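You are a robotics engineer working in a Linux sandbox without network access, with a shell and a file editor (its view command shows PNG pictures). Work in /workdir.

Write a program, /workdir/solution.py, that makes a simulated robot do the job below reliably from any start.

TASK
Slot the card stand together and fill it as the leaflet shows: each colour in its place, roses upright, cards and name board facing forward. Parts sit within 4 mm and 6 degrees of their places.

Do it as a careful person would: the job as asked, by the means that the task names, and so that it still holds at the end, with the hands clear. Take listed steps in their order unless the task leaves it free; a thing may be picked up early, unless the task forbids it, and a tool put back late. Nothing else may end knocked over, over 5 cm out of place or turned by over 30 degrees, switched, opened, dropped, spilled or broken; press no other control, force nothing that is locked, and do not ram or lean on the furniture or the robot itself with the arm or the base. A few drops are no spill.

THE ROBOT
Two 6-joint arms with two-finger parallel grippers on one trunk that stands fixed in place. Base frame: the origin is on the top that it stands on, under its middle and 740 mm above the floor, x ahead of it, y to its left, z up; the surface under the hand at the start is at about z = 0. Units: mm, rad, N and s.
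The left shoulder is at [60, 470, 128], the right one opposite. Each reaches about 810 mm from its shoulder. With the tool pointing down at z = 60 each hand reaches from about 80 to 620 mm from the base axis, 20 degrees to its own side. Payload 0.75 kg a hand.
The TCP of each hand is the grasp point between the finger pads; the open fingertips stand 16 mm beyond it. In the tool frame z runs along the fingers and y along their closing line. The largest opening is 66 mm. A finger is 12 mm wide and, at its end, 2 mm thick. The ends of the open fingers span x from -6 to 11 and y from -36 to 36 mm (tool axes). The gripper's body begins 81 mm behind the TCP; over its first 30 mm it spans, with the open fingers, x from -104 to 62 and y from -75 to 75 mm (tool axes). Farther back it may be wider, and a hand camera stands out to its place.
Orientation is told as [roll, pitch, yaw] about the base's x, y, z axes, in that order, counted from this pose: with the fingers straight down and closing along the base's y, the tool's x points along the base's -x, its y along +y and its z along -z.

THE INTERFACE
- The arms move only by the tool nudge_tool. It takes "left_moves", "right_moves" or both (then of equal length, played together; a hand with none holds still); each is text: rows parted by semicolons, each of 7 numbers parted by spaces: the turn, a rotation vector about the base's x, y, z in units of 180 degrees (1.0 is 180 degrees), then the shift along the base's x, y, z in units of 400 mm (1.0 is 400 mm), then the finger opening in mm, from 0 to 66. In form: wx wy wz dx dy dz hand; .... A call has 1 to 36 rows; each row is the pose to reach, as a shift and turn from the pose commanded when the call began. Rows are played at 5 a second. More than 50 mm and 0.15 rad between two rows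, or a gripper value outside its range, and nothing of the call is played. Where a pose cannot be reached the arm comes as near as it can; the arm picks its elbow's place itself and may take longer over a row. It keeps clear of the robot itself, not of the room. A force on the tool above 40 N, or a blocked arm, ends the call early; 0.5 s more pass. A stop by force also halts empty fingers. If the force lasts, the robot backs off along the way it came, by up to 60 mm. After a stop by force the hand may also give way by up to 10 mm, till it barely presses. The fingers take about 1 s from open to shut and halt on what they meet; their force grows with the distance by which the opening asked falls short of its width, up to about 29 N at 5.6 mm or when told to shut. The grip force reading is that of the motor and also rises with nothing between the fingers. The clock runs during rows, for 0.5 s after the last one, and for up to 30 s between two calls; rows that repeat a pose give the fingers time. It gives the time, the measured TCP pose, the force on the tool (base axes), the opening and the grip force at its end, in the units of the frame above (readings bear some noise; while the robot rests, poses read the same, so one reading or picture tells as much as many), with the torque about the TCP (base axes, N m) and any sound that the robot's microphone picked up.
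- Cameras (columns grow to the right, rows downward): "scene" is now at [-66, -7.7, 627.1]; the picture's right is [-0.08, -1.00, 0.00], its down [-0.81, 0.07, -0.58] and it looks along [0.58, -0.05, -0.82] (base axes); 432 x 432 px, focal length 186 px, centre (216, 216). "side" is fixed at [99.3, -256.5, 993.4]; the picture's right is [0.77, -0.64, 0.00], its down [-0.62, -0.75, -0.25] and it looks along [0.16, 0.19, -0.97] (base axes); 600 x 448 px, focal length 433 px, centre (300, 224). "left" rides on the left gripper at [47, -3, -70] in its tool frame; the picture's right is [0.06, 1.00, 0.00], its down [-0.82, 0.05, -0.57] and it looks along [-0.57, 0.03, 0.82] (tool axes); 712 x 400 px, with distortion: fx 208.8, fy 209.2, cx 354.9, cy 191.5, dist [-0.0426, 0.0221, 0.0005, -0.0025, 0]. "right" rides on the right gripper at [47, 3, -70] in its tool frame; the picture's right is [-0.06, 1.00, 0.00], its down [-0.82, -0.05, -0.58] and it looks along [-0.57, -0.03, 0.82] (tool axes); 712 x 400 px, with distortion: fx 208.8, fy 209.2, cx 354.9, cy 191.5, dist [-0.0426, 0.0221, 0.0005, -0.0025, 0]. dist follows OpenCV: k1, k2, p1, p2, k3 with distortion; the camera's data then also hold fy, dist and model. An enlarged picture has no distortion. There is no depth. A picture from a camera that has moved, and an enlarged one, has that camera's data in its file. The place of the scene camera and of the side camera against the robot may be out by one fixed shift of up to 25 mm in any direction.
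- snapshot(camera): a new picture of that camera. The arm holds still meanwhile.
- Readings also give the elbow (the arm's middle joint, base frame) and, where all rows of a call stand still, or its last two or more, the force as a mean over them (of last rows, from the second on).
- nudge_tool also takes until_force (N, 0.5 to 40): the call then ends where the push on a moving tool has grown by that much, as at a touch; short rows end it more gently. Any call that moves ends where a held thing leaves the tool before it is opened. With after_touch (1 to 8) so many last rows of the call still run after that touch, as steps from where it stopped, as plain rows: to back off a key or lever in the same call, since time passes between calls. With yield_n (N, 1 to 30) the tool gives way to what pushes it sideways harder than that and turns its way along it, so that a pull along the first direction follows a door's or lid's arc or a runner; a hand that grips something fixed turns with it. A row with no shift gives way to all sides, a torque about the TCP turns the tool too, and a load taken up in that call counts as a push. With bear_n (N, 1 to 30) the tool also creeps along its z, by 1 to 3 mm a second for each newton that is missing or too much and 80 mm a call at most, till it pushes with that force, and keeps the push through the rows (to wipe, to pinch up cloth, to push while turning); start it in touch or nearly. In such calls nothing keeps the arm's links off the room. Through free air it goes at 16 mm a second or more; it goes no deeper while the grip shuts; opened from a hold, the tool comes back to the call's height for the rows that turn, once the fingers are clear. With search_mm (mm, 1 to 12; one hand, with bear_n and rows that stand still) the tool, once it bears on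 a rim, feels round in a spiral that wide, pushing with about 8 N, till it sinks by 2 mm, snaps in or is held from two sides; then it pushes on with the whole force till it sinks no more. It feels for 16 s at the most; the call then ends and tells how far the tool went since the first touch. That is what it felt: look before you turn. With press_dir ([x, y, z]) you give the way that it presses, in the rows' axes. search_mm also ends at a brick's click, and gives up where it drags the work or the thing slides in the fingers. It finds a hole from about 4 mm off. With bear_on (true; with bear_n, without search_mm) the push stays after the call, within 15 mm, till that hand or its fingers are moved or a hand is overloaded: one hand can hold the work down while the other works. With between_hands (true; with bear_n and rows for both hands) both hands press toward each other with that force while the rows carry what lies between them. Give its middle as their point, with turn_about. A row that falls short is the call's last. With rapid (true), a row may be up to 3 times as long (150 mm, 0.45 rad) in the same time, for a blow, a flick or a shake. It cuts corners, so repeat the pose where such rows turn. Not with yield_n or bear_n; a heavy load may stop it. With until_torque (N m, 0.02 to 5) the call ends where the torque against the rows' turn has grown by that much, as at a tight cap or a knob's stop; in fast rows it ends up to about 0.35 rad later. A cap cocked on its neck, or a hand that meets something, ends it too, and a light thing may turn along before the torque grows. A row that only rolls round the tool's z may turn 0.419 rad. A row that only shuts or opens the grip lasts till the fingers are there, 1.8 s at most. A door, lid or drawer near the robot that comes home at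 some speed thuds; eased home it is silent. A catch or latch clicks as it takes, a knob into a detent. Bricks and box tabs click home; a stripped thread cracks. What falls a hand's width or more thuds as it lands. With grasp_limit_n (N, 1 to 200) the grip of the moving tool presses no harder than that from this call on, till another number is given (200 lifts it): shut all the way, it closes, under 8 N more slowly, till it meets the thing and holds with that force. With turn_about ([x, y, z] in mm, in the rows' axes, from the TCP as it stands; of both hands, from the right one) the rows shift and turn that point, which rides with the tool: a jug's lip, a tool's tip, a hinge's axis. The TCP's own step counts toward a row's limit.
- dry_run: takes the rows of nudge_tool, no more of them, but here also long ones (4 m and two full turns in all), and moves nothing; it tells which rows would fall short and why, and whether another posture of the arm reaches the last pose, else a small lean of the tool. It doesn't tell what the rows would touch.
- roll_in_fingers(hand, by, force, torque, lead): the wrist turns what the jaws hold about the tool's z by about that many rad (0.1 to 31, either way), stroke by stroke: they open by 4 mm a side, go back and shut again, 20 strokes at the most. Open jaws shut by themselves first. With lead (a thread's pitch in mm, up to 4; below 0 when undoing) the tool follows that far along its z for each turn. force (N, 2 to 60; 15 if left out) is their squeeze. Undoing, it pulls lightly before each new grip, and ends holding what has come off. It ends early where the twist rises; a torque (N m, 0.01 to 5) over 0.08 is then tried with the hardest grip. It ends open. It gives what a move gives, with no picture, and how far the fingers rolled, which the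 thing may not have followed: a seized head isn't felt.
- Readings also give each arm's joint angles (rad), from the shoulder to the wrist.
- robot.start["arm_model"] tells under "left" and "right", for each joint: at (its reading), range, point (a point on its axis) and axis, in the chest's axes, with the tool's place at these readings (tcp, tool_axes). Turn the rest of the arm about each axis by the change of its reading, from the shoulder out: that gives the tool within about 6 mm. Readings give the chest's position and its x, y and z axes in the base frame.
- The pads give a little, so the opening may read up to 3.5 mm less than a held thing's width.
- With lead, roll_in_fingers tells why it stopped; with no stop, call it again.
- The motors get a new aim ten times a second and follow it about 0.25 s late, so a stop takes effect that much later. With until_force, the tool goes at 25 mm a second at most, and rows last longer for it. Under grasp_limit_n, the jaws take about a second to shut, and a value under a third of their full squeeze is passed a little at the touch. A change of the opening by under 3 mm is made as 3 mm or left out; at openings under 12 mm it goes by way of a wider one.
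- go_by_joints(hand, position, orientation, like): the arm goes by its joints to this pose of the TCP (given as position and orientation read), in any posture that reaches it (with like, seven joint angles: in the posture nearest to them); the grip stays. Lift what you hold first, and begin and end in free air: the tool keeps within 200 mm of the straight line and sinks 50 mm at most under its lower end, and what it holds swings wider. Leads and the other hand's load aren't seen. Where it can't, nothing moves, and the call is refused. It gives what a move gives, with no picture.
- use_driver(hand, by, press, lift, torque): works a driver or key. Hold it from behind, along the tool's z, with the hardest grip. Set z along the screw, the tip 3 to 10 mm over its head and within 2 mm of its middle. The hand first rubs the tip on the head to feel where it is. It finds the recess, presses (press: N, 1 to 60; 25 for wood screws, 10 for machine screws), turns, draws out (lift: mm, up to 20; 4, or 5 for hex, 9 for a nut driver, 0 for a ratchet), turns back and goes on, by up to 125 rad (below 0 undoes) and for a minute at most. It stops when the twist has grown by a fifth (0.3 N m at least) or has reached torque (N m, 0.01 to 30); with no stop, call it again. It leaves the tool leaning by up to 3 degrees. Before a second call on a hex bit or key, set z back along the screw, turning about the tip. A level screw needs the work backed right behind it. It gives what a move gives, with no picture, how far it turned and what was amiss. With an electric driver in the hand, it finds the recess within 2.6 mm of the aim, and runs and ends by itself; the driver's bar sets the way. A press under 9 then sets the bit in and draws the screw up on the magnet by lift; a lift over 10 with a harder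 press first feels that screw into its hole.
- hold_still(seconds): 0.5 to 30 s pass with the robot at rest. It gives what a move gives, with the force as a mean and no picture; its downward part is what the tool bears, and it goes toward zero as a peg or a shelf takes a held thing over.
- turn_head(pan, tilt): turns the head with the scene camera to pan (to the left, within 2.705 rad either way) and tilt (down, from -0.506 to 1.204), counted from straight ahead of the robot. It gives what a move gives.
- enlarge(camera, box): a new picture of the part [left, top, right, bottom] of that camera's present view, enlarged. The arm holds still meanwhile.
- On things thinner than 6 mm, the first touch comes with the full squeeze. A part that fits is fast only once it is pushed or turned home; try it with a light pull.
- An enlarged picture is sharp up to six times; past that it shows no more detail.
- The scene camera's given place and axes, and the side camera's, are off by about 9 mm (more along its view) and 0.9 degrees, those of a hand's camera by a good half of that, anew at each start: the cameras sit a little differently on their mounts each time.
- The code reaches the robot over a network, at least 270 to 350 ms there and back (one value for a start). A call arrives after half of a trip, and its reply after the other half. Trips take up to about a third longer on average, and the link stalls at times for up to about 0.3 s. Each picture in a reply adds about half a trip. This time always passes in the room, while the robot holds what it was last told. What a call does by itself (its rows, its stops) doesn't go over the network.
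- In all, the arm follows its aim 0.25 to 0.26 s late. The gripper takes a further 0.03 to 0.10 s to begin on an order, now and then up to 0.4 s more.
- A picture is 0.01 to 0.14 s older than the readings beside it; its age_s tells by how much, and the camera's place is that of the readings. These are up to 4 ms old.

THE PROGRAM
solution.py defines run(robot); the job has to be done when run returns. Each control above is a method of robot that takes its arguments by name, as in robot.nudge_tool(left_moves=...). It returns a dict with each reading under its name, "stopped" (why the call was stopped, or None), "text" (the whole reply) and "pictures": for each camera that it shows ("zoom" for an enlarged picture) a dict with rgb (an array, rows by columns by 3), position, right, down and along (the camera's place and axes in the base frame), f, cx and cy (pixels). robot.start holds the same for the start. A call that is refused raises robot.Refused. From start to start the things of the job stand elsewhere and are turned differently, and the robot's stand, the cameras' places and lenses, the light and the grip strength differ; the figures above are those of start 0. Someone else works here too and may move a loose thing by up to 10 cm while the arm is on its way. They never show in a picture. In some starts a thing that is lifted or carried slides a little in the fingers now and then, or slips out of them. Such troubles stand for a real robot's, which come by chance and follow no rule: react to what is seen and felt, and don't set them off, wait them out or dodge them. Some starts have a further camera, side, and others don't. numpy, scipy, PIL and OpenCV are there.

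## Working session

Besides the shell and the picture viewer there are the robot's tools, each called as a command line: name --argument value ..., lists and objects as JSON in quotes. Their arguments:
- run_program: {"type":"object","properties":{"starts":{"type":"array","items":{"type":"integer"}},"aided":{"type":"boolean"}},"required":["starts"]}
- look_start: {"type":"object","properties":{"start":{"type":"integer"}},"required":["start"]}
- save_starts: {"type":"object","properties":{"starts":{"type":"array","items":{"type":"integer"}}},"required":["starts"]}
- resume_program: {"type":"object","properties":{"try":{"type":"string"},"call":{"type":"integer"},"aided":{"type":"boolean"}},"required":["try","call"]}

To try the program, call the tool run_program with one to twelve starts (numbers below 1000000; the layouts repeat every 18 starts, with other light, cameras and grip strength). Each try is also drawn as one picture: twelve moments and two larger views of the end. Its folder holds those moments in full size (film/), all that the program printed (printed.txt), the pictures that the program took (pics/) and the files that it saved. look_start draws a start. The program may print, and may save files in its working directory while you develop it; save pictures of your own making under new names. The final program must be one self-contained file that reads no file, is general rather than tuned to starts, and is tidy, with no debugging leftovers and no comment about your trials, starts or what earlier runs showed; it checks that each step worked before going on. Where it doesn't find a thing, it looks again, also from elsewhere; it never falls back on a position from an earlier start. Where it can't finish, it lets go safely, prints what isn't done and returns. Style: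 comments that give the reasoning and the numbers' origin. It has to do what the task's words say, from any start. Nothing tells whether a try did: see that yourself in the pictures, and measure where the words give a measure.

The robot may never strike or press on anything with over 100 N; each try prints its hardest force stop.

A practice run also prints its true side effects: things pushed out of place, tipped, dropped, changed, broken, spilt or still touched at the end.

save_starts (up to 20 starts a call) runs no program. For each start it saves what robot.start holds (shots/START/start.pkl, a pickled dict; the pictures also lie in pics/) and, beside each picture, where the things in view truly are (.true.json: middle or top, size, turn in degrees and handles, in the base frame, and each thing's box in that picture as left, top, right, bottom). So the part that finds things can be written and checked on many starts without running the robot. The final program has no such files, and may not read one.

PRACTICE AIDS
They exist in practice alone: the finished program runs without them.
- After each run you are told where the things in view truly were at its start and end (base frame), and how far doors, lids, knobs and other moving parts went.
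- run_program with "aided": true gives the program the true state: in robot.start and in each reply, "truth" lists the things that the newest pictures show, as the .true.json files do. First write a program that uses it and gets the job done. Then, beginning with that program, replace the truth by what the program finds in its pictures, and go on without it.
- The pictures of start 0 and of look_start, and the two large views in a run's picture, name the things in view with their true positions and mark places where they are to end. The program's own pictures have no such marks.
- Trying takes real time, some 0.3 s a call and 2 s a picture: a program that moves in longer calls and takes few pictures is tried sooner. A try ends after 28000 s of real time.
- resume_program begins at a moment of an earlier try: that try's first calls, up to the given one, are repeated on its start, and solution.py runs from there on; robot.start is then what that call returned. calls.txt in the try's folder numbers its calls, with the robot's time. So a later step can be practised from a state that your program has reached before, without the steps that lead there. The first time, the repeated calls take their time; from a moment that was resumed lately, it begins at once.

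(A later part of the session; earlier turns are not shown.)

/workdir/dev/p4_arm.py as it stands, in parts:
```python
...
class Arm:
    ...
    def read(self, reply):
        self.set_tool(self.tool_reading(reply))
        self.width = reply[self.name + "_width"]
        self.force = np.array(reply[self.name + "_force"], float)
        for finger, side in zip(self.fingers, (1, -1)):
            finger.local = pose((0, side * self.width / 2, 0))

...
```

```bash
cd /workdir/runs; cat > /tmp/st.py <<'E'
import re,sys,glob,numpy as np
np.set_printoptions(suppress=True,linewidth=200,precision=1)
for d in sys.argv[1:]:
    L=open(d+'/log.txt').read().split('=====')
    for sec in L[1:]:
        ls=sec.split('\n');v=lambda l:np.array(re.findall(r'\[([^\]]*)\]',l)[0].split(),float)
        out=[];prev=''
        for l in ls:
            if l.startswith('  start'): out.append('S%s'%v(l)[[0,1,3,4]])
            if l.startswith('  push'): out.append('P')
            if l.startswith('  misses') and 'gate' in prev: out.append('%s'%v(l))
            if 'CAUGHT' in l: out.append('C')
            if l.startswith('  end'): out.append('E%s'%v(l)[[2,5]])
            if l.startswith(' fit'): prev=l
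        print(d[-2:],ls[0][:14],'dips',sec.count('dip across'),re.sub(r' +',' ',' '.join(out)))
E
python3 /tmp/st.py 017_start{0,3,4,5} | cut -c1-220; cat 017_start*/log.txt | grep creep | python3 -c "
import sys,re,numpy as np
X=np.array([re.findall(r'\[([^\]]*)\]',l)[0].split() for l in sys.stdin],float);print(len(X),X.mean(0).round(2),X.std(0).round(2),np.percentile(abs(X),95,axis=0))"
```

```text
t0  left panel l  dips 12 S[2.2 0.8 1.8 0.8] P [ 2.9 0.1 13.8 1.4 0.1 13.2] C S[-0.8 0.5 -0. 0.5] [-0.2 0.5 4.8 0.1 0.5 4.9] E[2.2 2.6]
t0  right panel l dips 3 S[ 0.2 -0.2 0.3 -0.2] [ 0. 0.2 10. -0.3 0.2 10.5] E[1.8 2.3]
t0  back rail r 0 dips 6 S[ 0.3 0.5 0.3 -0. ] [ 0.3 1.2 25.7 0.3 0.7 25.8] [0.2 0.5 9. 0.2 1.1 9.1] E[2.9 3.1]
t0  front ledge r dips 6 S[-0.2 -0.1 -0.2 -0.1] P [ 0.2 -0.5 11. 0.2 -0.4 11.6] [ 0.1 -0.5 2.7 0.1 -0.7 3.4] E[0.9 0.8]
t0  middle ledge  dips 6 S[-0.3 -0.1 -0.3 -0.2] [ 0. 0.1 10.7 0. -0.1 10.6] [0. 0.1 3.6 0. 0.1 3.5] E[0.7 0.7]
t0  back ledge r  dips 8 S[0.3 0.3 0.3 0.6] [ 0.6 0.4 11.6 0.6 0.2 12. ] [0.7 0.9 5. 0.7 0.5 5. ] E[2.2 1.8]
t0  name board r  dips 0 
t3  left panel l  dips 12 S[-0.4 0.5 0.1 0.5] P [-0.3 -0.5 13.2 -0.2 -0.6 7.6] C S[-0.4 0.6 -0.4 0.6] [-0.4 0.2 10.5 -0.8 0.2 9.4] E[3.3 2.8]
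t3  right panel l dips 8 S[-0.4 0.4 -0.2 0.4] [ 0.2 -0.2 9.2 0.4 -0.2 9.2] E[2.6 2.7]
t3  back rail r 0 dips 8 S[ 0.1 -0. 0. 0.6] [-0.1 -0.2 25.6 -0.1 0.5 24.9] [ 0.1 0.5 10.2 0.1 0.5 9.6] E[2.3 1.6]
t3  front ledge r dips 6 S[ 0.2 -0.5 0.2 -0.7] [-0.1 -1. 11.6 -0.1 -1.1 11.8] P [-0. -0.6 -0.1 -0. -0.9 0.5] E[-0.1 0.5]
t3  middle ledge  dips 4 S[0.2 0.1 0.2 0. ] [-0.2 -0.5 12.4 -0.2 -0.7 12. ] P [ 0.3 -0.4 0.1 0.2 -0.3 4.3] E[-0.5 3.5]
t3  back ledge r  dips 5 S[ 0.1 -0.6 0.1 -0.4] [ 0.5 1. 11.1 0.5 1.1 11.2] [0.3 1.2 4.4 0.3 1.2 4.6] E[4.4 4.6]
t3  name board r  dips 3 S[-0.2 -0.1 -0.2 0. ] [ 0.1 1.3 13.9 0.1 1.2 13.9] [0.5 0.3 3.2 0.5 0.7 3. ] E[3.2 3. ]
t3  purple card l dips 5 S[0.1 0.3 0.1 0.5] [-0. -0.3 15.6 -0. -0.2 15.5] E[3.1 3.1]
t3  red card l 5. dips 8 S[ 0.2 -0.1 0.2 0.3] [-0.2 0.5 12.1 -0.2 0.6 12. ] E[5.3 5. ]
t3  blue card l 0 dips 5 S[-0.3 -0.2 -0.3 -0.1] [ 1. -0.6 16.4 1. -0.9 16.5] E[3.2 3.1]
t3  green card l  dips 0 
t4  left panel l  dips 7 S[ 0.3 -0.3 0.1 -0.3] [ 0.1 -0.1 7.9 -0.3 -0.1 7.6] E[2.6 2.6]
t4  right panel l dips 9 S[0.2 0.1 0.4 0.1] [-0. -0.4 11.2 0.2 -0.4 9. ] E[4.2 2. ]
t4  back rail r 0 dips 7 S[ 0.6 0.1 0.6 -0. ] [ 0.5 -0.1 25. 0.5 -0.1 25.1] P [ 0.1 -0.1 9.4 0.1 0.1 9.4] E[0.4 0.3]
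t4  front ledge r dips 6 S[ 0.1 -0.4 0.1 -0.2] [ 0.1 -1.1 10.9 0.1 -0.2 10.7] [ 0. -0.7 3.5 0. -0.4 2.1] E[1.9 0.8]
t4  middle ledge  dips 7 S[0.8 0. 0.8 0.2] [-1.3 0.2 9.8 -1.3 0.2 9.8] [-0.2 -0.2 2.6 -0.2 -0.3 2.8] E[0.8 0.8]
t4  back ledge r  dips 10 S[-0.1 0.9 -0.1 1.5] [-0.1 0.3 9.7 -0.1 0.7 9.6] [0. 0.8 4.8 0. 1.2 4.7] E[2.6 2.4]
t4  name board r  dips 8 S[-0.2 0.4 -0.2 0.2] [-0.3 0.5 14. -0.3 0.3 13.7] [-0.1 0.3 2.8 -0.1 0. 2.4] E[2.8 2.4]
t4  purple card l dips 6 S[ 0.4 -0.2 0.4 -0.3] [ 0.3 0.5 12.8 0.3 0.5 12.6] E[4.7 4.3]
t4  red card l 0. dips 8 S[-0.1 -0.1 -0.1 -0.4] [ 0.4 0.6 11.1 0.4 0.2 11.6] E[2.6 2.7]
t4  blue card l 0 dips 9 S[-0.4 0.6 -0.4 0.6] [-0.1 0.7 12.6 -0.1 0.6 12. ] E[5.2 4.9]
t4  green card l  dips 0 
t5  left panel l  dips 8 S[-1.4 -0. -1.1 -0. ] P [-0.2 -0.2 9.3 -0.5 -0.2 8.4] E[3.5 2.6]
t5  right panel l dips 11 S[0.5 0.3 0.1 0.3] [ 0.1 -0.1 9.1 0. -0.1 9.1] E[0.9 0.9]
t5  back rail r 0 dips 5 S[0.1 0.1 0.1 0.2] [ 1.5 -0.7 23.9 1.5 -0.5 24.7] [ 0.2 -0.2 11.7 0.2 0.2 11.8] E[1.7 1.9]
t5  front ledge r dips 10 S[-0.8 -0.8 -0.8 -0.6] [ 0.2 -1.5 10.1 0.2 -0.8 10.3] [-0.1 -1.1 3. -0.1 -0.4 3.2] E[1. 1.7]
t5  middle ledge  dips 5 S[-0. -0.5 -0. -0.6] [ 0.3 -0.3 11.4 0.3 -0.2 11.7] [ 0.5 -0.5 2.9 0.5 -0.3 3. ] E[0.4 0.7]
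t5  back ledge r  dips 5 S[-0.3 0.1 -0.3 -0.3] [-0.2 0.1 10.2 -0.2 0.4 9.9] [-0.5 0.7 3.7 -0.5 1.3 4. ] E[3.7 4. ]
t5  name board r  dips 9 S[-0.1 0.1 -0.1 -0.4] [-0.2 0.8 13.2 -0.2 0.3 13.2] [-0.4 0.1 5.8 -0.5 0.2 0.4] C S[ 0.4 0.1 0.4 -0.4] [ 0.3 0.4 14.5 0.3 -0.1 14.3] [ 0.1 -0. 2. 0.1 0. 1.9] E[2. 1.9]
t5  purple card l dips 9 S[0.4 0.8 0.4 0.9] [-0.9 -0.9 13.5 -0.9 -0.6 13.5] E[3.9 4. ]
t5  red card r 1. dips 0 
600 [-0.14 -0.02 -0.02  0.02 -0.03 -0.  ] [0.4  0.47 0.37 0.07 0.09 0.06] [0.8715 0.94   0.7315 0.1405 0.2    0.13  ]
```

```bash
cd /workdir/dev; wc -l p*.py h_dev.py dbg2.py; cat p1_geom.py p2_parts.py
```

```text
   244 p1_geom.py
    85 p2_parts.py
   398 p3_vision.py
   273 p4_arm.py
   302 p5_plan.py
   205 p6_find.py
   381 p7_job.py
    10 plot.py
    73 h_dev.py
    31 dbg2.py
  2002 total
import functools
import itertools
from dataclasses import dataclass

import cv2
import numpy as np
from scipy.optimize import linear_sum_assignment
from scipy.sparse.csgraph import dijkstra
from scipy.spatial.transform import Rotation

cv2.setNumThreads(1)
DEG = np.pi / 180
UP = np.array([0.0, 0, 1])
HALF_TURN = np.diag([-1.0, -1, 1, 1])


# ----------------------------------------------------------------------------
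# Poses (4 x 4 matrices, mm)
# ----------------------------------------------------------------------------

def turn(vector):
    return cv2.Rodrigues(np.asarray(vector, float))[0]


def turn_vector(matrix):
    return Rotation.from_matrix(matrix[:3, :3]).as_rotvec()


def pose(place=(0, 0, 0), rotation=(0, 0, 0)):
    """The pose with this place and rotation (a matrix or a rotation vector)."""
    out = np.eye(4)
    out[:3, :3] = rotation if np.ndim(rotation) == 2 else turn(rotation)
    out[:3, 3] = place
    return out


def flat(x, y, yaw, z=0.0):
    return pose((x, y, z), (0, 0, yaw))


def inv(p):
    return pose(-p[:3, :3].T @ p[:3, 3], p[:3, :3].T)


def apply(p, points):
    return np.asarray(points, float) @ p[:3, :3].T + p[:3, 3]


def carried(poses, pieces):
    """Pieces (m, 8, 3) at each of n poses: (n, m, 8, 3)."""
    return pieces @ np.swapaxes(poses[:, None, :3, :3], -1, -2) + poses[:, None, None, :3, 3]


def shifted(p, shift):
    return pose(shift) @ p


def backed(tool, far):
    """A tool pose drawn back along its fingers."""
    return tool @ pose((0, 0, -far))


def twist(p):
    return np.r_[p[:3, 3], turn_vector(p)]


def adjoint(p):
    """Carries a small shift and turn from a pose's own axes into those it is given in."""
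    out = np.zeros((6, 6))
    x, y, z = p[:3, 3]
    out[:3, :3] = out[3:, 3:] = p[:3, :3]
    out[:3, 3:] = np.array([[0, -z, y], [z, 0, -x], [-y, x, 0]]) @ p[:3, :3]
    return out


def yaw_of(p):
    return np.arctan2(p[1, 0], p[0, 0])


def unit(v):
    return v / np.maximum(np.linalg.norm(v, axis=-1, keepdims=True), 1e-9)


def between(a, b, share):
    """The pose that lies this share of the way from a to b."""
    step = turn_vector(b[:3, :3] @ a[:3, :3].T)
    return pose(a[:3, 3] + share * (b[:3, 3] - a[:3, 3]), turn(share * step) @ a[:3, :3])


# ----------------------------------------------------------------------------
# Shapes: unions of convex six-sided pieces
# ----------------------------------------------------------------------------

CORNER_BITS = np.array(list(itertools.product((0, 1), repeat=3)))
PIECE_EDGES = [(a, a | bit) for a in range(8) for bit in (1, 2, 4) if not a & bit]


def taper(low, high, z0, z1):
    """A piece with the section low = (x0, x1, y0, y1) at z0 and high at z1."""
    return np.array([[(low, high)[k][i], (low, high)[k][2 + j], (z0, z1)[k]]
                     for i, j, k in CORNER_BITS], float)


def box(x0, x1, y0, y1, z0, z1):
    return taper((x0, x1, y0, y1), (x0, x1, y0, y1), z0, z1)


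def planes_of(piece):
    """Outward normals and offsets of the six sides."""
    planes = []
    for axis, end in itertools.product(range(3), (0, 1)):
        side = piece[CORNER_BITS[:, axis] == end]
        normal = unit(np.cross(side[3] - side[0], side[2] - side[1]))
        normal *= np.sign(normal @ (side.mean(0) - piece.mean(0)))
        planes.append([*normal, normal @ side.mean(0)])
    return np.array(planes)


def carve(block, cuts):
    """The boxes that are left of a block when the cuts are taken out of it."""
    left = [tuple(block)]
    for cut in cuts:
        rests = []
        for rest in left:
            rest = list(rest)
            if any(cut[i] >= rest[i + 1] or cut[i + 1] <= rest[i] for i in (0, 2, 4)):
                rests.append(rest)
                continue
            for i in (4, 2, 0):
                if cut[i] > rest[i]:
                    rests.append(rest[:i + 1] + [cut[i]] + rest[i + 2:])
                    rest[i] = cut[i]
                if cut[i + 1] < rest[i + 1]:
                    rests.append(rest[:i] + [cut[i + 1]] + rest[i + 1:])
                    rest[i + 1] = cut[i + 1]
        left = rests
    return [box(*rest) for rest in left]


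class Shape:
    """The edges are what pictures are fitted to, the solid what the arms keep clear of,
    and the plain pieces are where the shape's own colour shows."""

    def __init__(self, pieces, hollows=(), outline=True):
        self.pieces = np.array(pieces)
        self.planes = np.array([planes_of(piece) for piece in pieces])
        self.low = self.pieces.min((0, 1))
        self.high = self.pieces.max((0, 1))
        self.corners = box(*np.c_[self.low, self.high].ravel())
        self.hull = planes_of(self.corners)[None]
        self.hollows = np.reshape(hollows, (-1, 3, 2))
        self.solid = self.plain = self.pieces
        self.edges = self.find_edges() if outline else np.zeros((0, 2, 3))

    def distance(self, points):
        """How far points lie outside (never too much), below 0 inside."""
        heights = points @ self.planes[..., :3].reshape(-1, 3).T - self.planes[..., 3].ravel()
        return heights.reshape(len(points), -1, 6).max(2).min(1)

    def find_edges(self):
        """The creases of the union: stretches of the pieces' edges round which
        the solid fills neither half of a small ring nor all of it."""
        ring = (np.arange(16) + 0.5) * np.pi / 8
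        lines = {}
        for piece in self.pieces:
            for a, b in piece[PIECE_EDGES]:
                along = unit(b - a)
                across = unit(np.cross(along, np.eye(3)[np.argmin(abs(along))]))
                circle = 0.1 * (np.outer(np.cos(ring), across) + np.outer(np.sin(ring), np.cross(along, across)))
                foot = a - (a @ along) * along
                marks = np.unique(np.clip(self.pieces.reshape(-1, 3) @ along, a @ along, b @ along).round(2))
                for start, end in zip(marks, marks[1:]):
                    filled = (self.distance(foot + (start + end) / 2 * along + circle) < 1e-6).sum()
                    if filled not in (8, 16):
                        lines.setdefault(tuple(np.r_[foot, along].round(3) + 0.0), []).append([start, end])
        edges = []
        for line, spans in lines.items():
            joined = []
            for start, end in sorted(spans):
                if joined and start <= joined[-1][1] + 0.01:
                    joined[-1][1] = max(end, joined[-1][1])
                else:
                    joined.append([start, end])
            edges += [line[:3] + np.outer(span, line[3:]) for span in joined if span[1] - span[0] > 2]
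        return np.array(edges)

    def cast(self, origin, rays):
        """Where rays from one origin first meet the shape: their length factors
        (inf for a miss) and the normals there."""
        reach = np.full(len(rays), np.inf)
        normals = np.zeros((len(rays), 3))
        within = ((origin >= self.low) & (origin <= self.high)).all()
        near = np.flatnonzero(np.isfinite(enter(self.hull, origin, rays)[0][:, 0]) | within)
        if len(near):
            lengths, sides = enter(self.planes, origin, rays[near])
            first = lengths.argmin(1)
            rows = np.arange(len(near))
            reach[near] = lengths[rows, first]
            normals[near] = self.planes[first, sides[rows, first], :3]
        return reach, normals


def enter(planes, origin, rays):
    """For each ray and convex piece: where it goes in, and through which side."""
    slopes = (rays @ planes[..., :3].reshape(-1, 3).T).reshape(len(rays), -1, 6)
    slopes[slopes == 0] = 1e-12
    crossings = (planes[..., 3] - planes[..., :3] @ origin) / slopes
    inward = np.where(slopes < 0, crossings, -np.inf)
    first = inward.max(2)
    last = np.where(slopes > 0, crossings, np.inf).min(2)
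    return np.where((first <= last) & (first > 0), first, np.inf), inward.argmax(2)


def slotted(width, depth, height, slots=(), notches=()):
    """A block on its bottom centre. Slots (x, y, length, width, depth) are cut
    from above, notches (x, width, depth) from below and right across."""
    cuts = [(x - a / 2, x + a / 2, y - b / 2, y + b / 2, height - d, height + 1) for x, y, a, b, d in slots]
    under = [(x - a / 2, x + a / 2, -depth, depth, -1, d) for x, a, d in notches]
    shape = Shape(carve((-width / 2, width / 2, -depth / 2, depth / 2, 0, height), cuts + under), cuts)
    shape.solid = shape.corners[None]
    return shape


def gaps(a, b):
    """How far apart convex pieces a[i] and b[i] are at the least, by the best separating axis."""
    edges = [piece[:, [4, 2, 1]] - piece[:, :1] for piece in (a, b)]
    fans = edges + [piece[:, [3, 5, 6]] - piece[:, 7:] for piece in (a, b)]
    axes = [np.cross(fan, np.roll(fan, 1, 1)) for fan in fans]
    axes.append(np.cross(edges[0][:, :, None], edges[1][:, None]).reshape(-1, 9, 3))
    axes = np.swapaxes(unit(np.concatenate(axes, 1) + 1e-6 * UP), 1, 2)
    a, b = a @ axes, b @ axes
    return np.maximum(b.min(1) - a.max(1), a.min(1) - b.max(1)).max(1)


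def clearance(moving, fixed, most=45.0):
    """For pieces (n, m, 8, 3), the gap to the nearest of the fixed pieces: (n, m)."""
    out = np.full(moving.shape[:2], most)
    low, high = moving.min(2)[:, :, None], moving.max(2)[:, :, None]
    for first in range(0, len(moving), 40):
        rows = slice(first, first + 40)
        apart = np.maximum(low[rows] - fixed.max(1), fixed.min(1) - high[rows]).max(-1)
        n, m, k = np.nonzero(apart < most)
        np.minimum.at(out[rows], (n, m), np.maximum(gaps(moving[rows][n, m], fixed[k]), apart[n, m, k]))
    return out


# ----------------------------------------------------------------------------
# The kit. Sizes are measured from close-up pictures of the parts. Every part has
# its origin at its bottom centre and the stand's axes: x to the right as seen
# from the front, y from the front to the back, z up.
# ----------------------------------------------------------------------------

PANEL_X = 70.0      # the panels, and all notches that take them, are at +-70
JOINT = 6.8         # width of a slot or notch for a 6 mm board
CARD_X = 50.2       # middles of the two card slots of a ledge
CARD_DEPTH = 18.0
BASE_TOP = 19.0
PANEL_FOOT = 6.0    # floor of the base's slots


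def stepped_panel():
    """The side panel as columns (front, back, height); posts have a 1 mm bevel."""
    seats = [(-62.4, -55.6, 20), (-49.6, -22.8, 24), (-17.0, 9.8, 54), (15.6, 42.4, 84), (51.0, 57.8, 102)]
    posts = [(-70, -62.4, 32), (-55.6, -49.6, 32), (-22.8, -17.0, 62), (9.8, 15.6, 92),
             (42.4, 51.0, 118), (57.8, 70, 118)]
    pieces = [box(-3, 3, a, b, 0, top) for a, b, top in seats]
    for a, b, top in posts:
        pieces.append(box(-3, 3, a, b, 0, top - 1))
        pieces.append(taper((-3, 3, a, b), (-2, 2, a + 1, b - 1), top - 1, top))
    shape = Shape(pieces)
    shape.solid = np.array([box(-3, 3, a, b, 0, top) for a, b, top in seats + posts])
    return shape


def notches(depth):
    return [(x, JOINT, depth) for x in (-PANEL_X, PANEL_X)]


BASE = slotted(224, 162, BASE_TOP, [(x, 0, JOINT, 142, BASE_TOP - PANEL_FOOT) for x in (-PANEL_X, PANEL_X)])
PANEL = stepped_panel()
RAIL = slotted(208, 6, 40, notches=notches(14))
BOARD = slotted(208, 6, 32, notches=notches(6))
LEDGE = slotted(208, 26, 30, [(x, 0, 92.4, 4.4, CARD_DEPTH) for x in (-CARD_X, CARD_X)], notches(7))
CARD = slotted(90, 3, 90)
CARD.plain = np.array([box(-43, 43, -1, 1, 78, 88), box(-43, -36, -1, 1, 50, 78), box(36, 43, -1, 1, 50, 78)])

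# The three blocks in which the parts stand ready.
PANEL_BLOCK = slotted(72, 160, 16, [(x, 0, 7.5, 144, 11) for x in (-22, 22)])
BOARD_BLOCK = slotted(110, 68, 13, [(0, y, 112, 7.5, 8) for y in (-21, 21)])
CARD_BLOCK = slotted(212, 148, 20, [(x, y, 94, 4.4, 15) for x in (-54, 54) for y in (-60, 0, 60)])

# The leaflet, on the middle of its lower edge; it leans back on a foot.
LEAFLET = Shape([taper((-210, 210, 0, 2), (-210, 210, 134, 136), 0, 265)])
LEAFLET.plain = np.array([taper((-205, 205, 2, 3), (-205, 205, 10, 11), 4, 20)])
LEAFLET.solid = np.array([taper((-210, 210, 0, 193), (-210, 210, 134, 140), 0, 265)])

# Colours (RGB) of faces that look up, in a picture in which the table has TABLE.
TABLE = np.array([125.0, 150, 175])
PALE_WOOD, DARK_WOOD, TEAL, BLACK = (180, 160, 122), (147, 118, 82), (55, 125, 125), (30, 31, 34)
PAPER = (225, 232, 236)
CARD_COLOURS = {"purple": (128, 108, 185), "red": (165, 60, 62), "blue": (100, 145, 205),
                "green": (90, 132, 85), "pink": (195, 130, 150), "yellow": (200, 172, 70)}

# A finger in tool axes, its inner face at y = 0: a wedge whose 10 x 1.6 mm end lies
# 16 mm beyond the TCP. Slopes are from the outlines in the hand cameras' pictures.
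TIP_Z = 16.0
TIP = np.array([3.6, 0, TIP_Z])
WIDEST = 66.0


def finger_section(up):
    return -1.4 - 0.37 * up, 8.6 + 0.19 * up, 0.1 * up, 1.6 + 0.47 * up


FINGER_WEDGE = taper(finger_section(48), finger_section(0), TIP_Z - 48, TIP_Z)
FINGER_ROOT = [taper((-28, 28, 6.5, 27), finger_section(48), -48, TIP_Z - 48), box(-26, 28, 6.5, 27, -81, -48)]
FINGERS = {side: Shape([FINGER_WEDGE * [1, side, 1]]) for side in (1, -1)}
FINGER_ROOTS = {side: Shape([piece * [1, side, 1] for piece in FINGER_ROOT], outline=False) for side in (1, -1)}
# Behind the fingers: their rail, the camera housings on either side, and the wrist.
PALM = Shape([box(-38, 32, -75, 75, -122, -81), box(-120, -38, -26, 26, -140, -81),
              box(32, 62, -20, 20, -122, -81), box(-45, 40, -38, 38, -225, -122)], outline=False)
FOREARM = Shape([box(-30, 30, -32, 32, -35, 320)], outline=False)
UPPER_ARM = Shape([box(-25, 40, -42, 42, 0, 320)], outline=False)


def hand_pieces(width):
    """Both fingers at this opening, and the palm, in tool axes."""
    fingers = [np.r_[FINGERS[side].solid, FINGER_ROOTS[side].solid] + (0, side * width / 2, 0) for side in (1, -1)]
    return np.concatenate(fingers + [PALM.solid])
```

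```bash
cd /workdir/dev; cat p3_vision.py
```

```text
# ----------------------------------------------------------------------------
# Vision: the known shapes are fitted to the edges in the pictures. Cameras, hands
# and parts are frames in one tree, with one joint covariance (a Kalman filter).
# ----------------------------------------------------------------------------

def spread(mm, degrees):
    """Standard deviations of a pose: one number or three for each half."""
    return np.r_[np.broadcast_to(mm, 3), np.broadcast_to(degrees, 3) * DEG]


class Frame:
    def __init__(self, name, parent, local, shape=None, colour=BLACK):
        self.name, self.parent, self.local = name, parent, local
        self.shape, self.colour = shape, np.array(colour, float)
        self.free = []      # which of its three shifts and three turns are unknowns
        self.slot = None    # their rows of the covariance

    @property
    def world(self):
        return self.local if self.parent is None else self.parent.world @ self.local

    @property
    def corners(self):
        return apply(self.world, self.shape.corners)

    def chain(self):
        return [self] + ([] if self.parent is None else self.parent.chain())


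class Lens:
    """A pinhole camera on a frame of the model."""

    def __init__(self, camera, size, focal, centre):
        self.camera, self.size, self.focal, self.centre = camera, size, focal, centre

    def project(self, points):
        """Pixels of points that are given in the camera's frame."""
        return points[..., :2] / np.maximum(points[..., 2:], 1e-3) * self.focal + self.centre

    def pixels(self, points):
        return self.project(apply(inv(self.camera.world), points))

    def rays(self, pixels):
        return np.c_[(pixels - self.centre) / self.focal, np.ones(len(pixels))]

    def inside(self, pixels, margin=3):
        return ((pixels >= margin) & (pixels < self.size - 1 - margin)).all(-1)

    def window(self, points):
        """The corner and size of the part of the picture that shows these points."""
        pixels = np.clip(self.pixels(points), 0, self.size)
        # Enlarging gains nothing past six times.
        size = self.size * np.clip((np.ptp(pixels, axis=0) / self.size).max() * 1.05, 1 / 6, 1)
        return np.clip((pixels.min(0) + pixels.max(0) - size) / 2, 0, self.size - size), size

    def zoomed(self, points):
        corner, size = self.window(points)
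        scale = self.size / size
        return Lens(self.camera, self.size, self.focal * scale, (self.centre - corner) * scale)


class View(Lens):
    """An enlarged picture; these have no distortion. The gain takes out its colour cast."""

    def __init__(self, picture, camera, gain=1):
        # Pixel centres are at whole numbers here, and half a pixel further in the camera's data.
        super().__init__(camera, np.array(picture["rgb"].shape[1::-1]),
                         np.array([picture["f"], picture.get("fy", picture["f"])], float),
                         np.array([picture["cx"], picture["cy"]]) - 0.5)
        self.rgb = picture["rgb"]
        self.image = cv2.GaussianBlur((self.rgb * gain).astype(np.float32), (0, 0), 0.7)

    def colours(self, pixels):
        grid = pixels.reshape(len(pixels), -1, 2).astype(np.float32)
        out = cv2.remap(self.image, grid, None, cv2.INTER_LINEAR, borderMode=cv2.BORDER_REPLICATE)
        return out.reshape(pixels.shape[:-1] + (3,))

    def gain(self):
        """What would give the table its usual colour; it is the bluest thing in the workplace."""
        pixels = self.pixels(np.mgrid[0:600:12, -450:450:12, 0:1].reshape(3, -1).T)
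        seen = self.colours(pixels[self.inside(pixels), None])[:, 0]
        seen = seen[seen[:, 2] > 0.6 * np.percentile(seen[:, 2], 80)]
        blueness = seen[:, 2] / (seen[:, 0] + 1)
        return TABLE / np.median(seen[blueness >= np.percentile(blueness, 30)], axis=0)


def tones(rgb):
    """Log colours with brightness played down, since shadows change it and leave the hue."""
    logs = np.log(rgb + 12)
    return logs - 0.7 * logs.mean(-1, keepdims=True)


class Samples:
    """Points on visible edges, as arrays with one row for each."""

    def __init__(self, **arrays):
        self.__dict__.update(arrays)

    def __len__(self):
        return len(self.pixel)

    def __getitem__(self, rows):
        return Samples(**{key: value[rows] for key, value in self.__dict__.items()})


class Model:
    """All frames, how well each is known, and the fit to pictures."""

    def __init__(self):
        self.frames = []
        self.covariance = np.zeros((0, 0))
        self.random = np.random.default_rng(0)

    def add(self, frame, sigma=None, free=range(6)):
        self.frames.append(frame)
        if sigma is not None:
            count = len(self.covariance)
            frame.free, frame.slot = list(free), slice(count, count + len(free))
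            self.covariance = np.pad(self.covariance, (0, len(free)))
            self.loosen(frame, sigma)
        return frame

    def loosen(self, frame, sigma, about=np.eye(4)):
        """Allow for a frame having moved, by shifts and turns of a pose that rides on it."""
        root = (adjoint(about) * sigma)[frame.free]
        self.covariance[frame.slot, frame.slot] += root @ root.T

    def fade(self, frame, keep, sigma, rest=np.eye(4)):
        """Let a frame's offset from its place of rest partly die away, and a new one arise."""
        frame.local = between(rest, frame.local, keep)
        self.covariance[frame.slot] *= keep
        self.covariance[:, frame.slot] *= keep
        self.loosen(frame, sigma * np.sqrt(1 - keep ** 2))

    def reset(self, frame, parent, local, sigma, about=np.eye(4)):
        """Hang a frame anew, forgetting what was known of it."""
        frame.parent, frame.local = parent, local
        self.covariance[frame.slot] = 0
        self.covariance[:, frame.slot] = 0
        self.loosen(frame, sigma, about)

    def turn_round(self, frame):
        """Count the other side of a thing that looks the same from both as its front."""
        frame.local = frame.local @ HALF_TURN
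        signs = np.diag(adjoint(HALF_TURN))
        self.covariance[frame.slot] *= signs[:, None]
        self.covariance[:, frame.slot] *= signs

    def state(self):
        return [(frame, frame.parent, frame.local) for frame in self.frames], self.covariance.copy()

    def restore(self, state):
        for frame, parent, local in state[0]:
            frame.parent, frame.local = parent, local
        self.covariance = state[1].copy()

    def displace(self, state, change):
        for frame, _, local in state[0]:
            if frame.slot is not None:
                step = np.zeros(6)
                step[frame.free] = change[frame.slot]
                frame.local = local @ pose(step[:3], step[3:])

    def motion(self, frame, observer):
        """How the unknowns move a frame against an observer: 6 rows (shift of the
        observer's origin and turn, in its axes) by one column for each unknown."""
        out = np.zeros((6, len(self.covariance)))
        to_observer = inv(observer.world)
        for sign, chain in ((1, frame.chain()), (-1, observer.chain())):
            for link in chain:
                if link.slot is not None:
                    seen = to_observer @ link.world
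                    out[:, link.slot] += sign * adjoint(seen)[:, link.free]
        return out

    def doubt(self, frame, other):
        """Standard deviations of a frame's pose against another, in its own axes."""
        rows = self.motion(other, frame)
        return np.sqrt(np.diag(rows @ self.covariance @ rows.T))

    def trace(self, view, rays):
        """Depth and expected colour along rays of a view."""
        camera = view.camera.world
        depth = np.full(len(rays), np.inf)
        colour = np.tile(TABLE, (len(rays), 1))
        for body in self.frames:
            if body.shape is None:
                continue
            placed = body.world
            local = inv(placed) @ camera
            directions = rays @ local[:3, :3].T
            reach, normals = body.shape.cast(local[:3, 3], directions)
            hit = np.flatnonzero(reach < depth)
            if len(hit):
                depth[hit] = reach[hit]
                # The light comes from above: upright faces have about 0.62 of a top's brightness.
                shade = 0.62 + 0.38 * np.clip(normals[hit] @ placed[2, :3], -0.5, 1)
                points = local[:3, 3] + reach[hit, None] * directions[hit] + 0.05 * normals[hit]
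                for hollow in body.shape.hollows:
                    within = ((points > hollow[:, 0]) & (points < hollow[:, 1])).all(1)
                    shade[within & (points[:, 2] < body.shape.high[2])] = 0.3
                colour[hit] = shade[:, None] * body.colour
        return depth, colour

    def samples(self, view, bodies, spacing=7.0, most=12):
        """Points on the edges of the bodies that this view should show."""
        to_camera = inv(view.camera.world)
        found = []
        for index, body in enumerate(bodies):
            edges = apply(to_camera @ body.world, body.shape.edges)
            # Spread the points evenly over the stretch of each edge that is in the picture.
            shares = np.linspace(0, 1, 33)
            dense = edges[:, :1] + shares[:, None] * (edges[:, 1:] - edges[:, :1])
            pixels = view.project(dense)
            shown = view.inside(pixels) & (dense[..., 2] > 15)
            first, last = shown.argmax(1), 32 - shown[:, ::-1].argmax(1)
            rows = np.arange(len(edges))
            a, b = dense[rows, first], dense[rows, last]
            line = pixels[rows, last] - pixels[rows, first]
            length = np.linalg.norm(line, axis=1) * shown.any(1)
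            counts = np.where(length < 5, 0, np.clip(length / spacing, 1, most)).astype(int)
            edge = np.repeat(rows, counts)
            share = (np.arange(len(edge)) - np.repeat(counts.cumsum() - counts, counts) + 0.5) / counts[edge]
            share = share * a[edge, 2] / (share * a[edge, 2] + (1 - share) * b[edge, 2])
            found.append((a[edge] + share[:, None] * (b - a)[edge], unit(line[edge]), np.full(len(edge), index),
                          np.clip(length[edge] / counts[edge] * 0.3, 1, 4), counts[edge]))
        point, along, owner, stretch, count = (np.concatenate(column) for column in zip(*found))
        normal = along[:, ::-1] * [-1, 1]
        out = Samples(point=point, pixel=view.project(point), normal=normal, owner=owner, stretch=stretch,
                      weight=np.minimum(1, np.sqrt(3 / count)))
        if not len(out):
            return out
        out = out[self.trace(view, view.rays(out.pixel))[0] > out.point[:, 2] - 0.7]
        if not len(out):
            return out
        sides = self.trace(view, view.rays(np.r_[out.pixel + 1.5 * out.normal, out.pixel - 1.5 * out.normal]))
        ahead, behind = np.split(sides[1], 2)
        out.contrast = tones(ahead) - tones(behind)
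        # Where both sides have the same colour there may be no edge to see.
        return out[np.linalg.norm(out.contrast, axis=1) > 0.06]

    def jacobian(self, view, bodies, samples):
        """Pixels by which each unknown moves each sample across its edge."""
        scaled = samples.normal * view.focal / samples.point[:, 2:]
        gradient = np.c_[scaled, -(scaled * samples.point[:, :2]).sum(1) / samples.point[:, 2]]
        lever = np.c_[gradient, np.cross(samples.point, gradient)]
        out = np.zeros((len(samples), len(self.covariance)))
        for index in np.unique(samples.owner):
            rows = samples.owner == index
            out[rows] = lever[rows] @ self.motion(bodies[index], view.camera)
        return out

    def foreseen(self, lens, bodies, noise):
        """The covariance that would be left if the bodies' edges were seen where they are
        expected, give or take so many pixels."""
        samples = self.samples(lens, bodies, spacing=14, most=6)
        if not len(samples):
            return self.covariance
        plain = np.minimum(1, np.linalg.norm(samples.contrast, axis=1) / 0.4)
        rows = self.jacobian(lens, bodies, samples) * (plain * np.sqrt(samples.weight) / noise)[:, None]
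        return np.linalg.solve(np.eye(len(rows.T)) + self.covariance @ rows.T @ rows, self.covariance)

    def fit(self, views, bodies, groups=None):
        """Fit to views taken with nothing moved in between. Groups of bodies are
        searched for in turn, each narrowing the search for the next; then all are
        polished together. Gives {body: (share of its samples that match, their number)}."""
        state = self.state()
        prior = self.covariance
        change = np.zeros(len(prior))
        evidence = {}

        def posterior(items):
            information = sum((item[0] for item in items), 0 * prior)
            covariance = np.linalg.solve(np.eye(len(prior)) + prior @ information, prior)
            covariance = (covariance + covariance.T) / 2
            return covariance @ sum((item[1] for item in items), 0 * change), covariance

        def solve():
            change[:], self.covariance = posterior(evidence.values())
            self.displace(state, change)

        def gather(view, group, samples, rows, offset, weight):
            for index, body in enumerate(group):
                weighted = rows.T * (weight * (samples.owner == index))
                evidence[view, body] = weighted @ rows, weighted @ (offset + rows @ change)

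        for view in views:
            for group in groups or [bodies]:
                for _ in range(3):
                    samples = self.samples(view, group)
                    if len(samples) < 6:
                        break
                    rows = self.jacobian(view, group, samples)
                    mean, known = posterior([item for (seen, body), item in evidence.items()
                                             if seen is not view or body not in group])
                    offset, weight = search(view, samples, rows, mean - change, known, self.random)
                    before = change.copy()
                    gather(view, group, samples, rows, offset, weight)
                    solve()
                    if np.percentile(abs(rows @ (change - before)), 90) < 4:
                        break
        for tolerance in (1.6, 1.0):
            quality = {body: np.zeros(2) for body in bodies}
            for view in views:
                samples = self.samples(view, bodies)
                if not len(samples):
                    continue
                places, strengths = edge_candidates(view, samples, 5)
                offset, match = nearest(places, strengths, np.zeros(len(samples)), tolerance)
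                gather(view, bodies, samples, self.jacobian(view, bodies, samples), offset,
                       match * samples.weight / EDGE_NOISE ** 2)
                for index, body in enumerate(bodies):
                    counts = samples.weight ** 2 * (samples.owner == index)     # long edges count for no more
                    quality[body] += counts @ (match > 0.2), counts.sum()
            solve()
        return {body: (hits / max(count, 1), count) for body, (hits, count) in quality.items()}


EDGE_NOISE = 0.8    # px; more than one sample scatters by, since neighbours err alike


def edge_candidates(view, samples, reach, keep=6):
    """Colour steps across each sample's edge, within reach pixels: where they are,
    and how well (0 to 1) each suits the step that is expected there."""
    steps = np.arange(-reach - 3, reach + 4)
    along = samples.normal[:, ::-1] * [1, -1] * samples.stretch[:, None]
    pixels = samples.pixel[:, None] + steps[:, None] * samples.normal[:, None]
    profile = sum(view.colours(pixels + k * along[:, None]) for k in (-1, -0.5, 0, 0.5, 1)) / 5
    slope = np.linalg.norm(profile[:, 2:] - profile[:, :-2], axis=2)
    left, middle, right = slope[:, 1:-3], slope[:, 2:-2], slope[:, 3:-1]
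    peak = (middle >= left) & (middle > right) & view.inside(pixels[:, 3:-3], 2)
    places = steps[3:-3] + 0.5 * (right - left) / np.maximum(2 * middle - left - right, 1e-6) * peak
    shades = tones(profile)
    step = shades[:, 5:-1] - shades[:, 1:-5]
    agreement = (unit(step) * unit(samples.contrast)[:, None]).sum(2)
    # Steps under about 6 grey levels are grain, of the wood or of the camera.
    strengths = peak * middle ** 2 / (middle ** 2 + 80) * np.clip(0.35 + 0.85 * agreement, 0.03, 1)
    best = np.argsort(-strengths, axis=1)[:, :keep]
    return np.take_along_axis(places, best, 1), np.take_along_axis(strengths, best, 1)


def nearest(places, strengths, expected, tolerance):
    """For each sample the candidate that best suits the expected place, and how well."""
    misses = (places - expected[..., None]) / np.expand_dims(tolerance, -1)
    matches = strengths / (1 + misses ** 2 / 2) ** 2
    best = matches.argmax(-1)[..., None]
    return (np.take_along_axis(np.broadcast_to(places, matches.shape), best, -1)[..., 0],
            np.take_along_axis(matches, best, -1)[..., 0])


def search(view, samples, rows, mean, covariance, random, crowd=160):
    """Tell which picture edge belongs to which sample where the pose is too
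    uncertain to take the nearest. Many guesses each tie a few random samples to
    edges; the guess that explains most of the other samples wins."""
    used = np.flatnonzero(abs(rows).max(0) > 0)
    sizes, axes = np.linalg.eigh(covariance[np.ix_(used, used)])
    full = rows[:, used] @ (axes * np.sqrt(np.maximum(sizes, 0)))
    sizes, axes = np.linalg.eigh(full.T @ full)
    count = int(np.clip((sizes > 0.1 * len(rows)).sum(), 1, 12))
    modes = full @ axes[:, -count:]
    centre = rows @ mean
    sigma = np.linalg.norm(full, axis=1)
    noise = np.sqrt(0.8 + np.maximum(sigma ** 2 - (modes ** 2).sum(1), 0))
    reach = int(np.clip(np.percentile(abs(centre) + 3 * sigma, 90), 5, 60))
    places, strengths = edge_candidates(view, samples, reach, keep=4 + reach // 6)
    places = places - centre[:, None]
    guesses = np.zeros((crowd, count))
    doubts = np.tile(np.eye(count), (crowd, 1, 1))
    judges = random.permutation(len(rows))[:200]

    def scores(guesses, tolerance, rows):
        match = nearest(places[rows], strengths[rows], guesses @ modes[rows].T, tolerance * noise[rows])[1]
        return match @ samples.weight[rows] * len(modes) / len(match.T) - 0.7 * (guesses ** 2).sum(1)

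    for stage in range(3 if reach > 8 else 1):
        for _ in range(count + 2):
            pick = random.choice(len(rows), crowd, p=samples.weight / samples.weight.sum())
            gain = np.einsum("hij,hj->hi", doubts, modes[pick])
            variance = (gain * modes[pick]).sum(1) + noise[pick] ** 2
            misses = places[pick] - (guesses * modes[pick]).sum(1)[:, None]
            odds = strengths[pick] ** 2 * np.exp(-misses ** 2 / (2 * variance[:, None]))
            choice = (np.c_[odds, np.full(crowd, 0.04)] / random.exponential(size=(crowd, odds.shape[1] + 1))).argmax(1)
            tied = choice < odds.shape[1]
            share = gain * (tied / variance)[:, None]
            guesses += share * misses[np.arange(crowd), choice * tied, None]
            doubts -= share[:, :, None] * gain[:, None]
        best = np.argsort(-scores(guesses, (2.5, 1.8, 1.4)[stage], judges))[:crowd // 4]
        guesses, doubts = np.tile(guesses[best], (4, 1)), np.tile(doubts[best], (4, 1, 1))
    guesses = np.r_[guesses[:12], np.zeros((1, count))]
    for tolerance in (2.0, 1.5, 1.2):
        offset, match = nearest(places, strengths, guesses @ modes.T, tolerance * noise)
        weighted = modes.T * (match * samples.weight / noise ** 2)[:, None]
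        guesses = np.linalg.solve(weighted @ modes + np.eye(count), weighted @ offset[..., None])[..., 0]
    winner = guesses[scores(guesses, 1.0, slice(None)).argmax()]
    offset, match = nearest(places, strengths, modes @ winner, 1.2 * noise)
    return offset + centre, match * samples.weight / (1.5 * noise) ** 2
```

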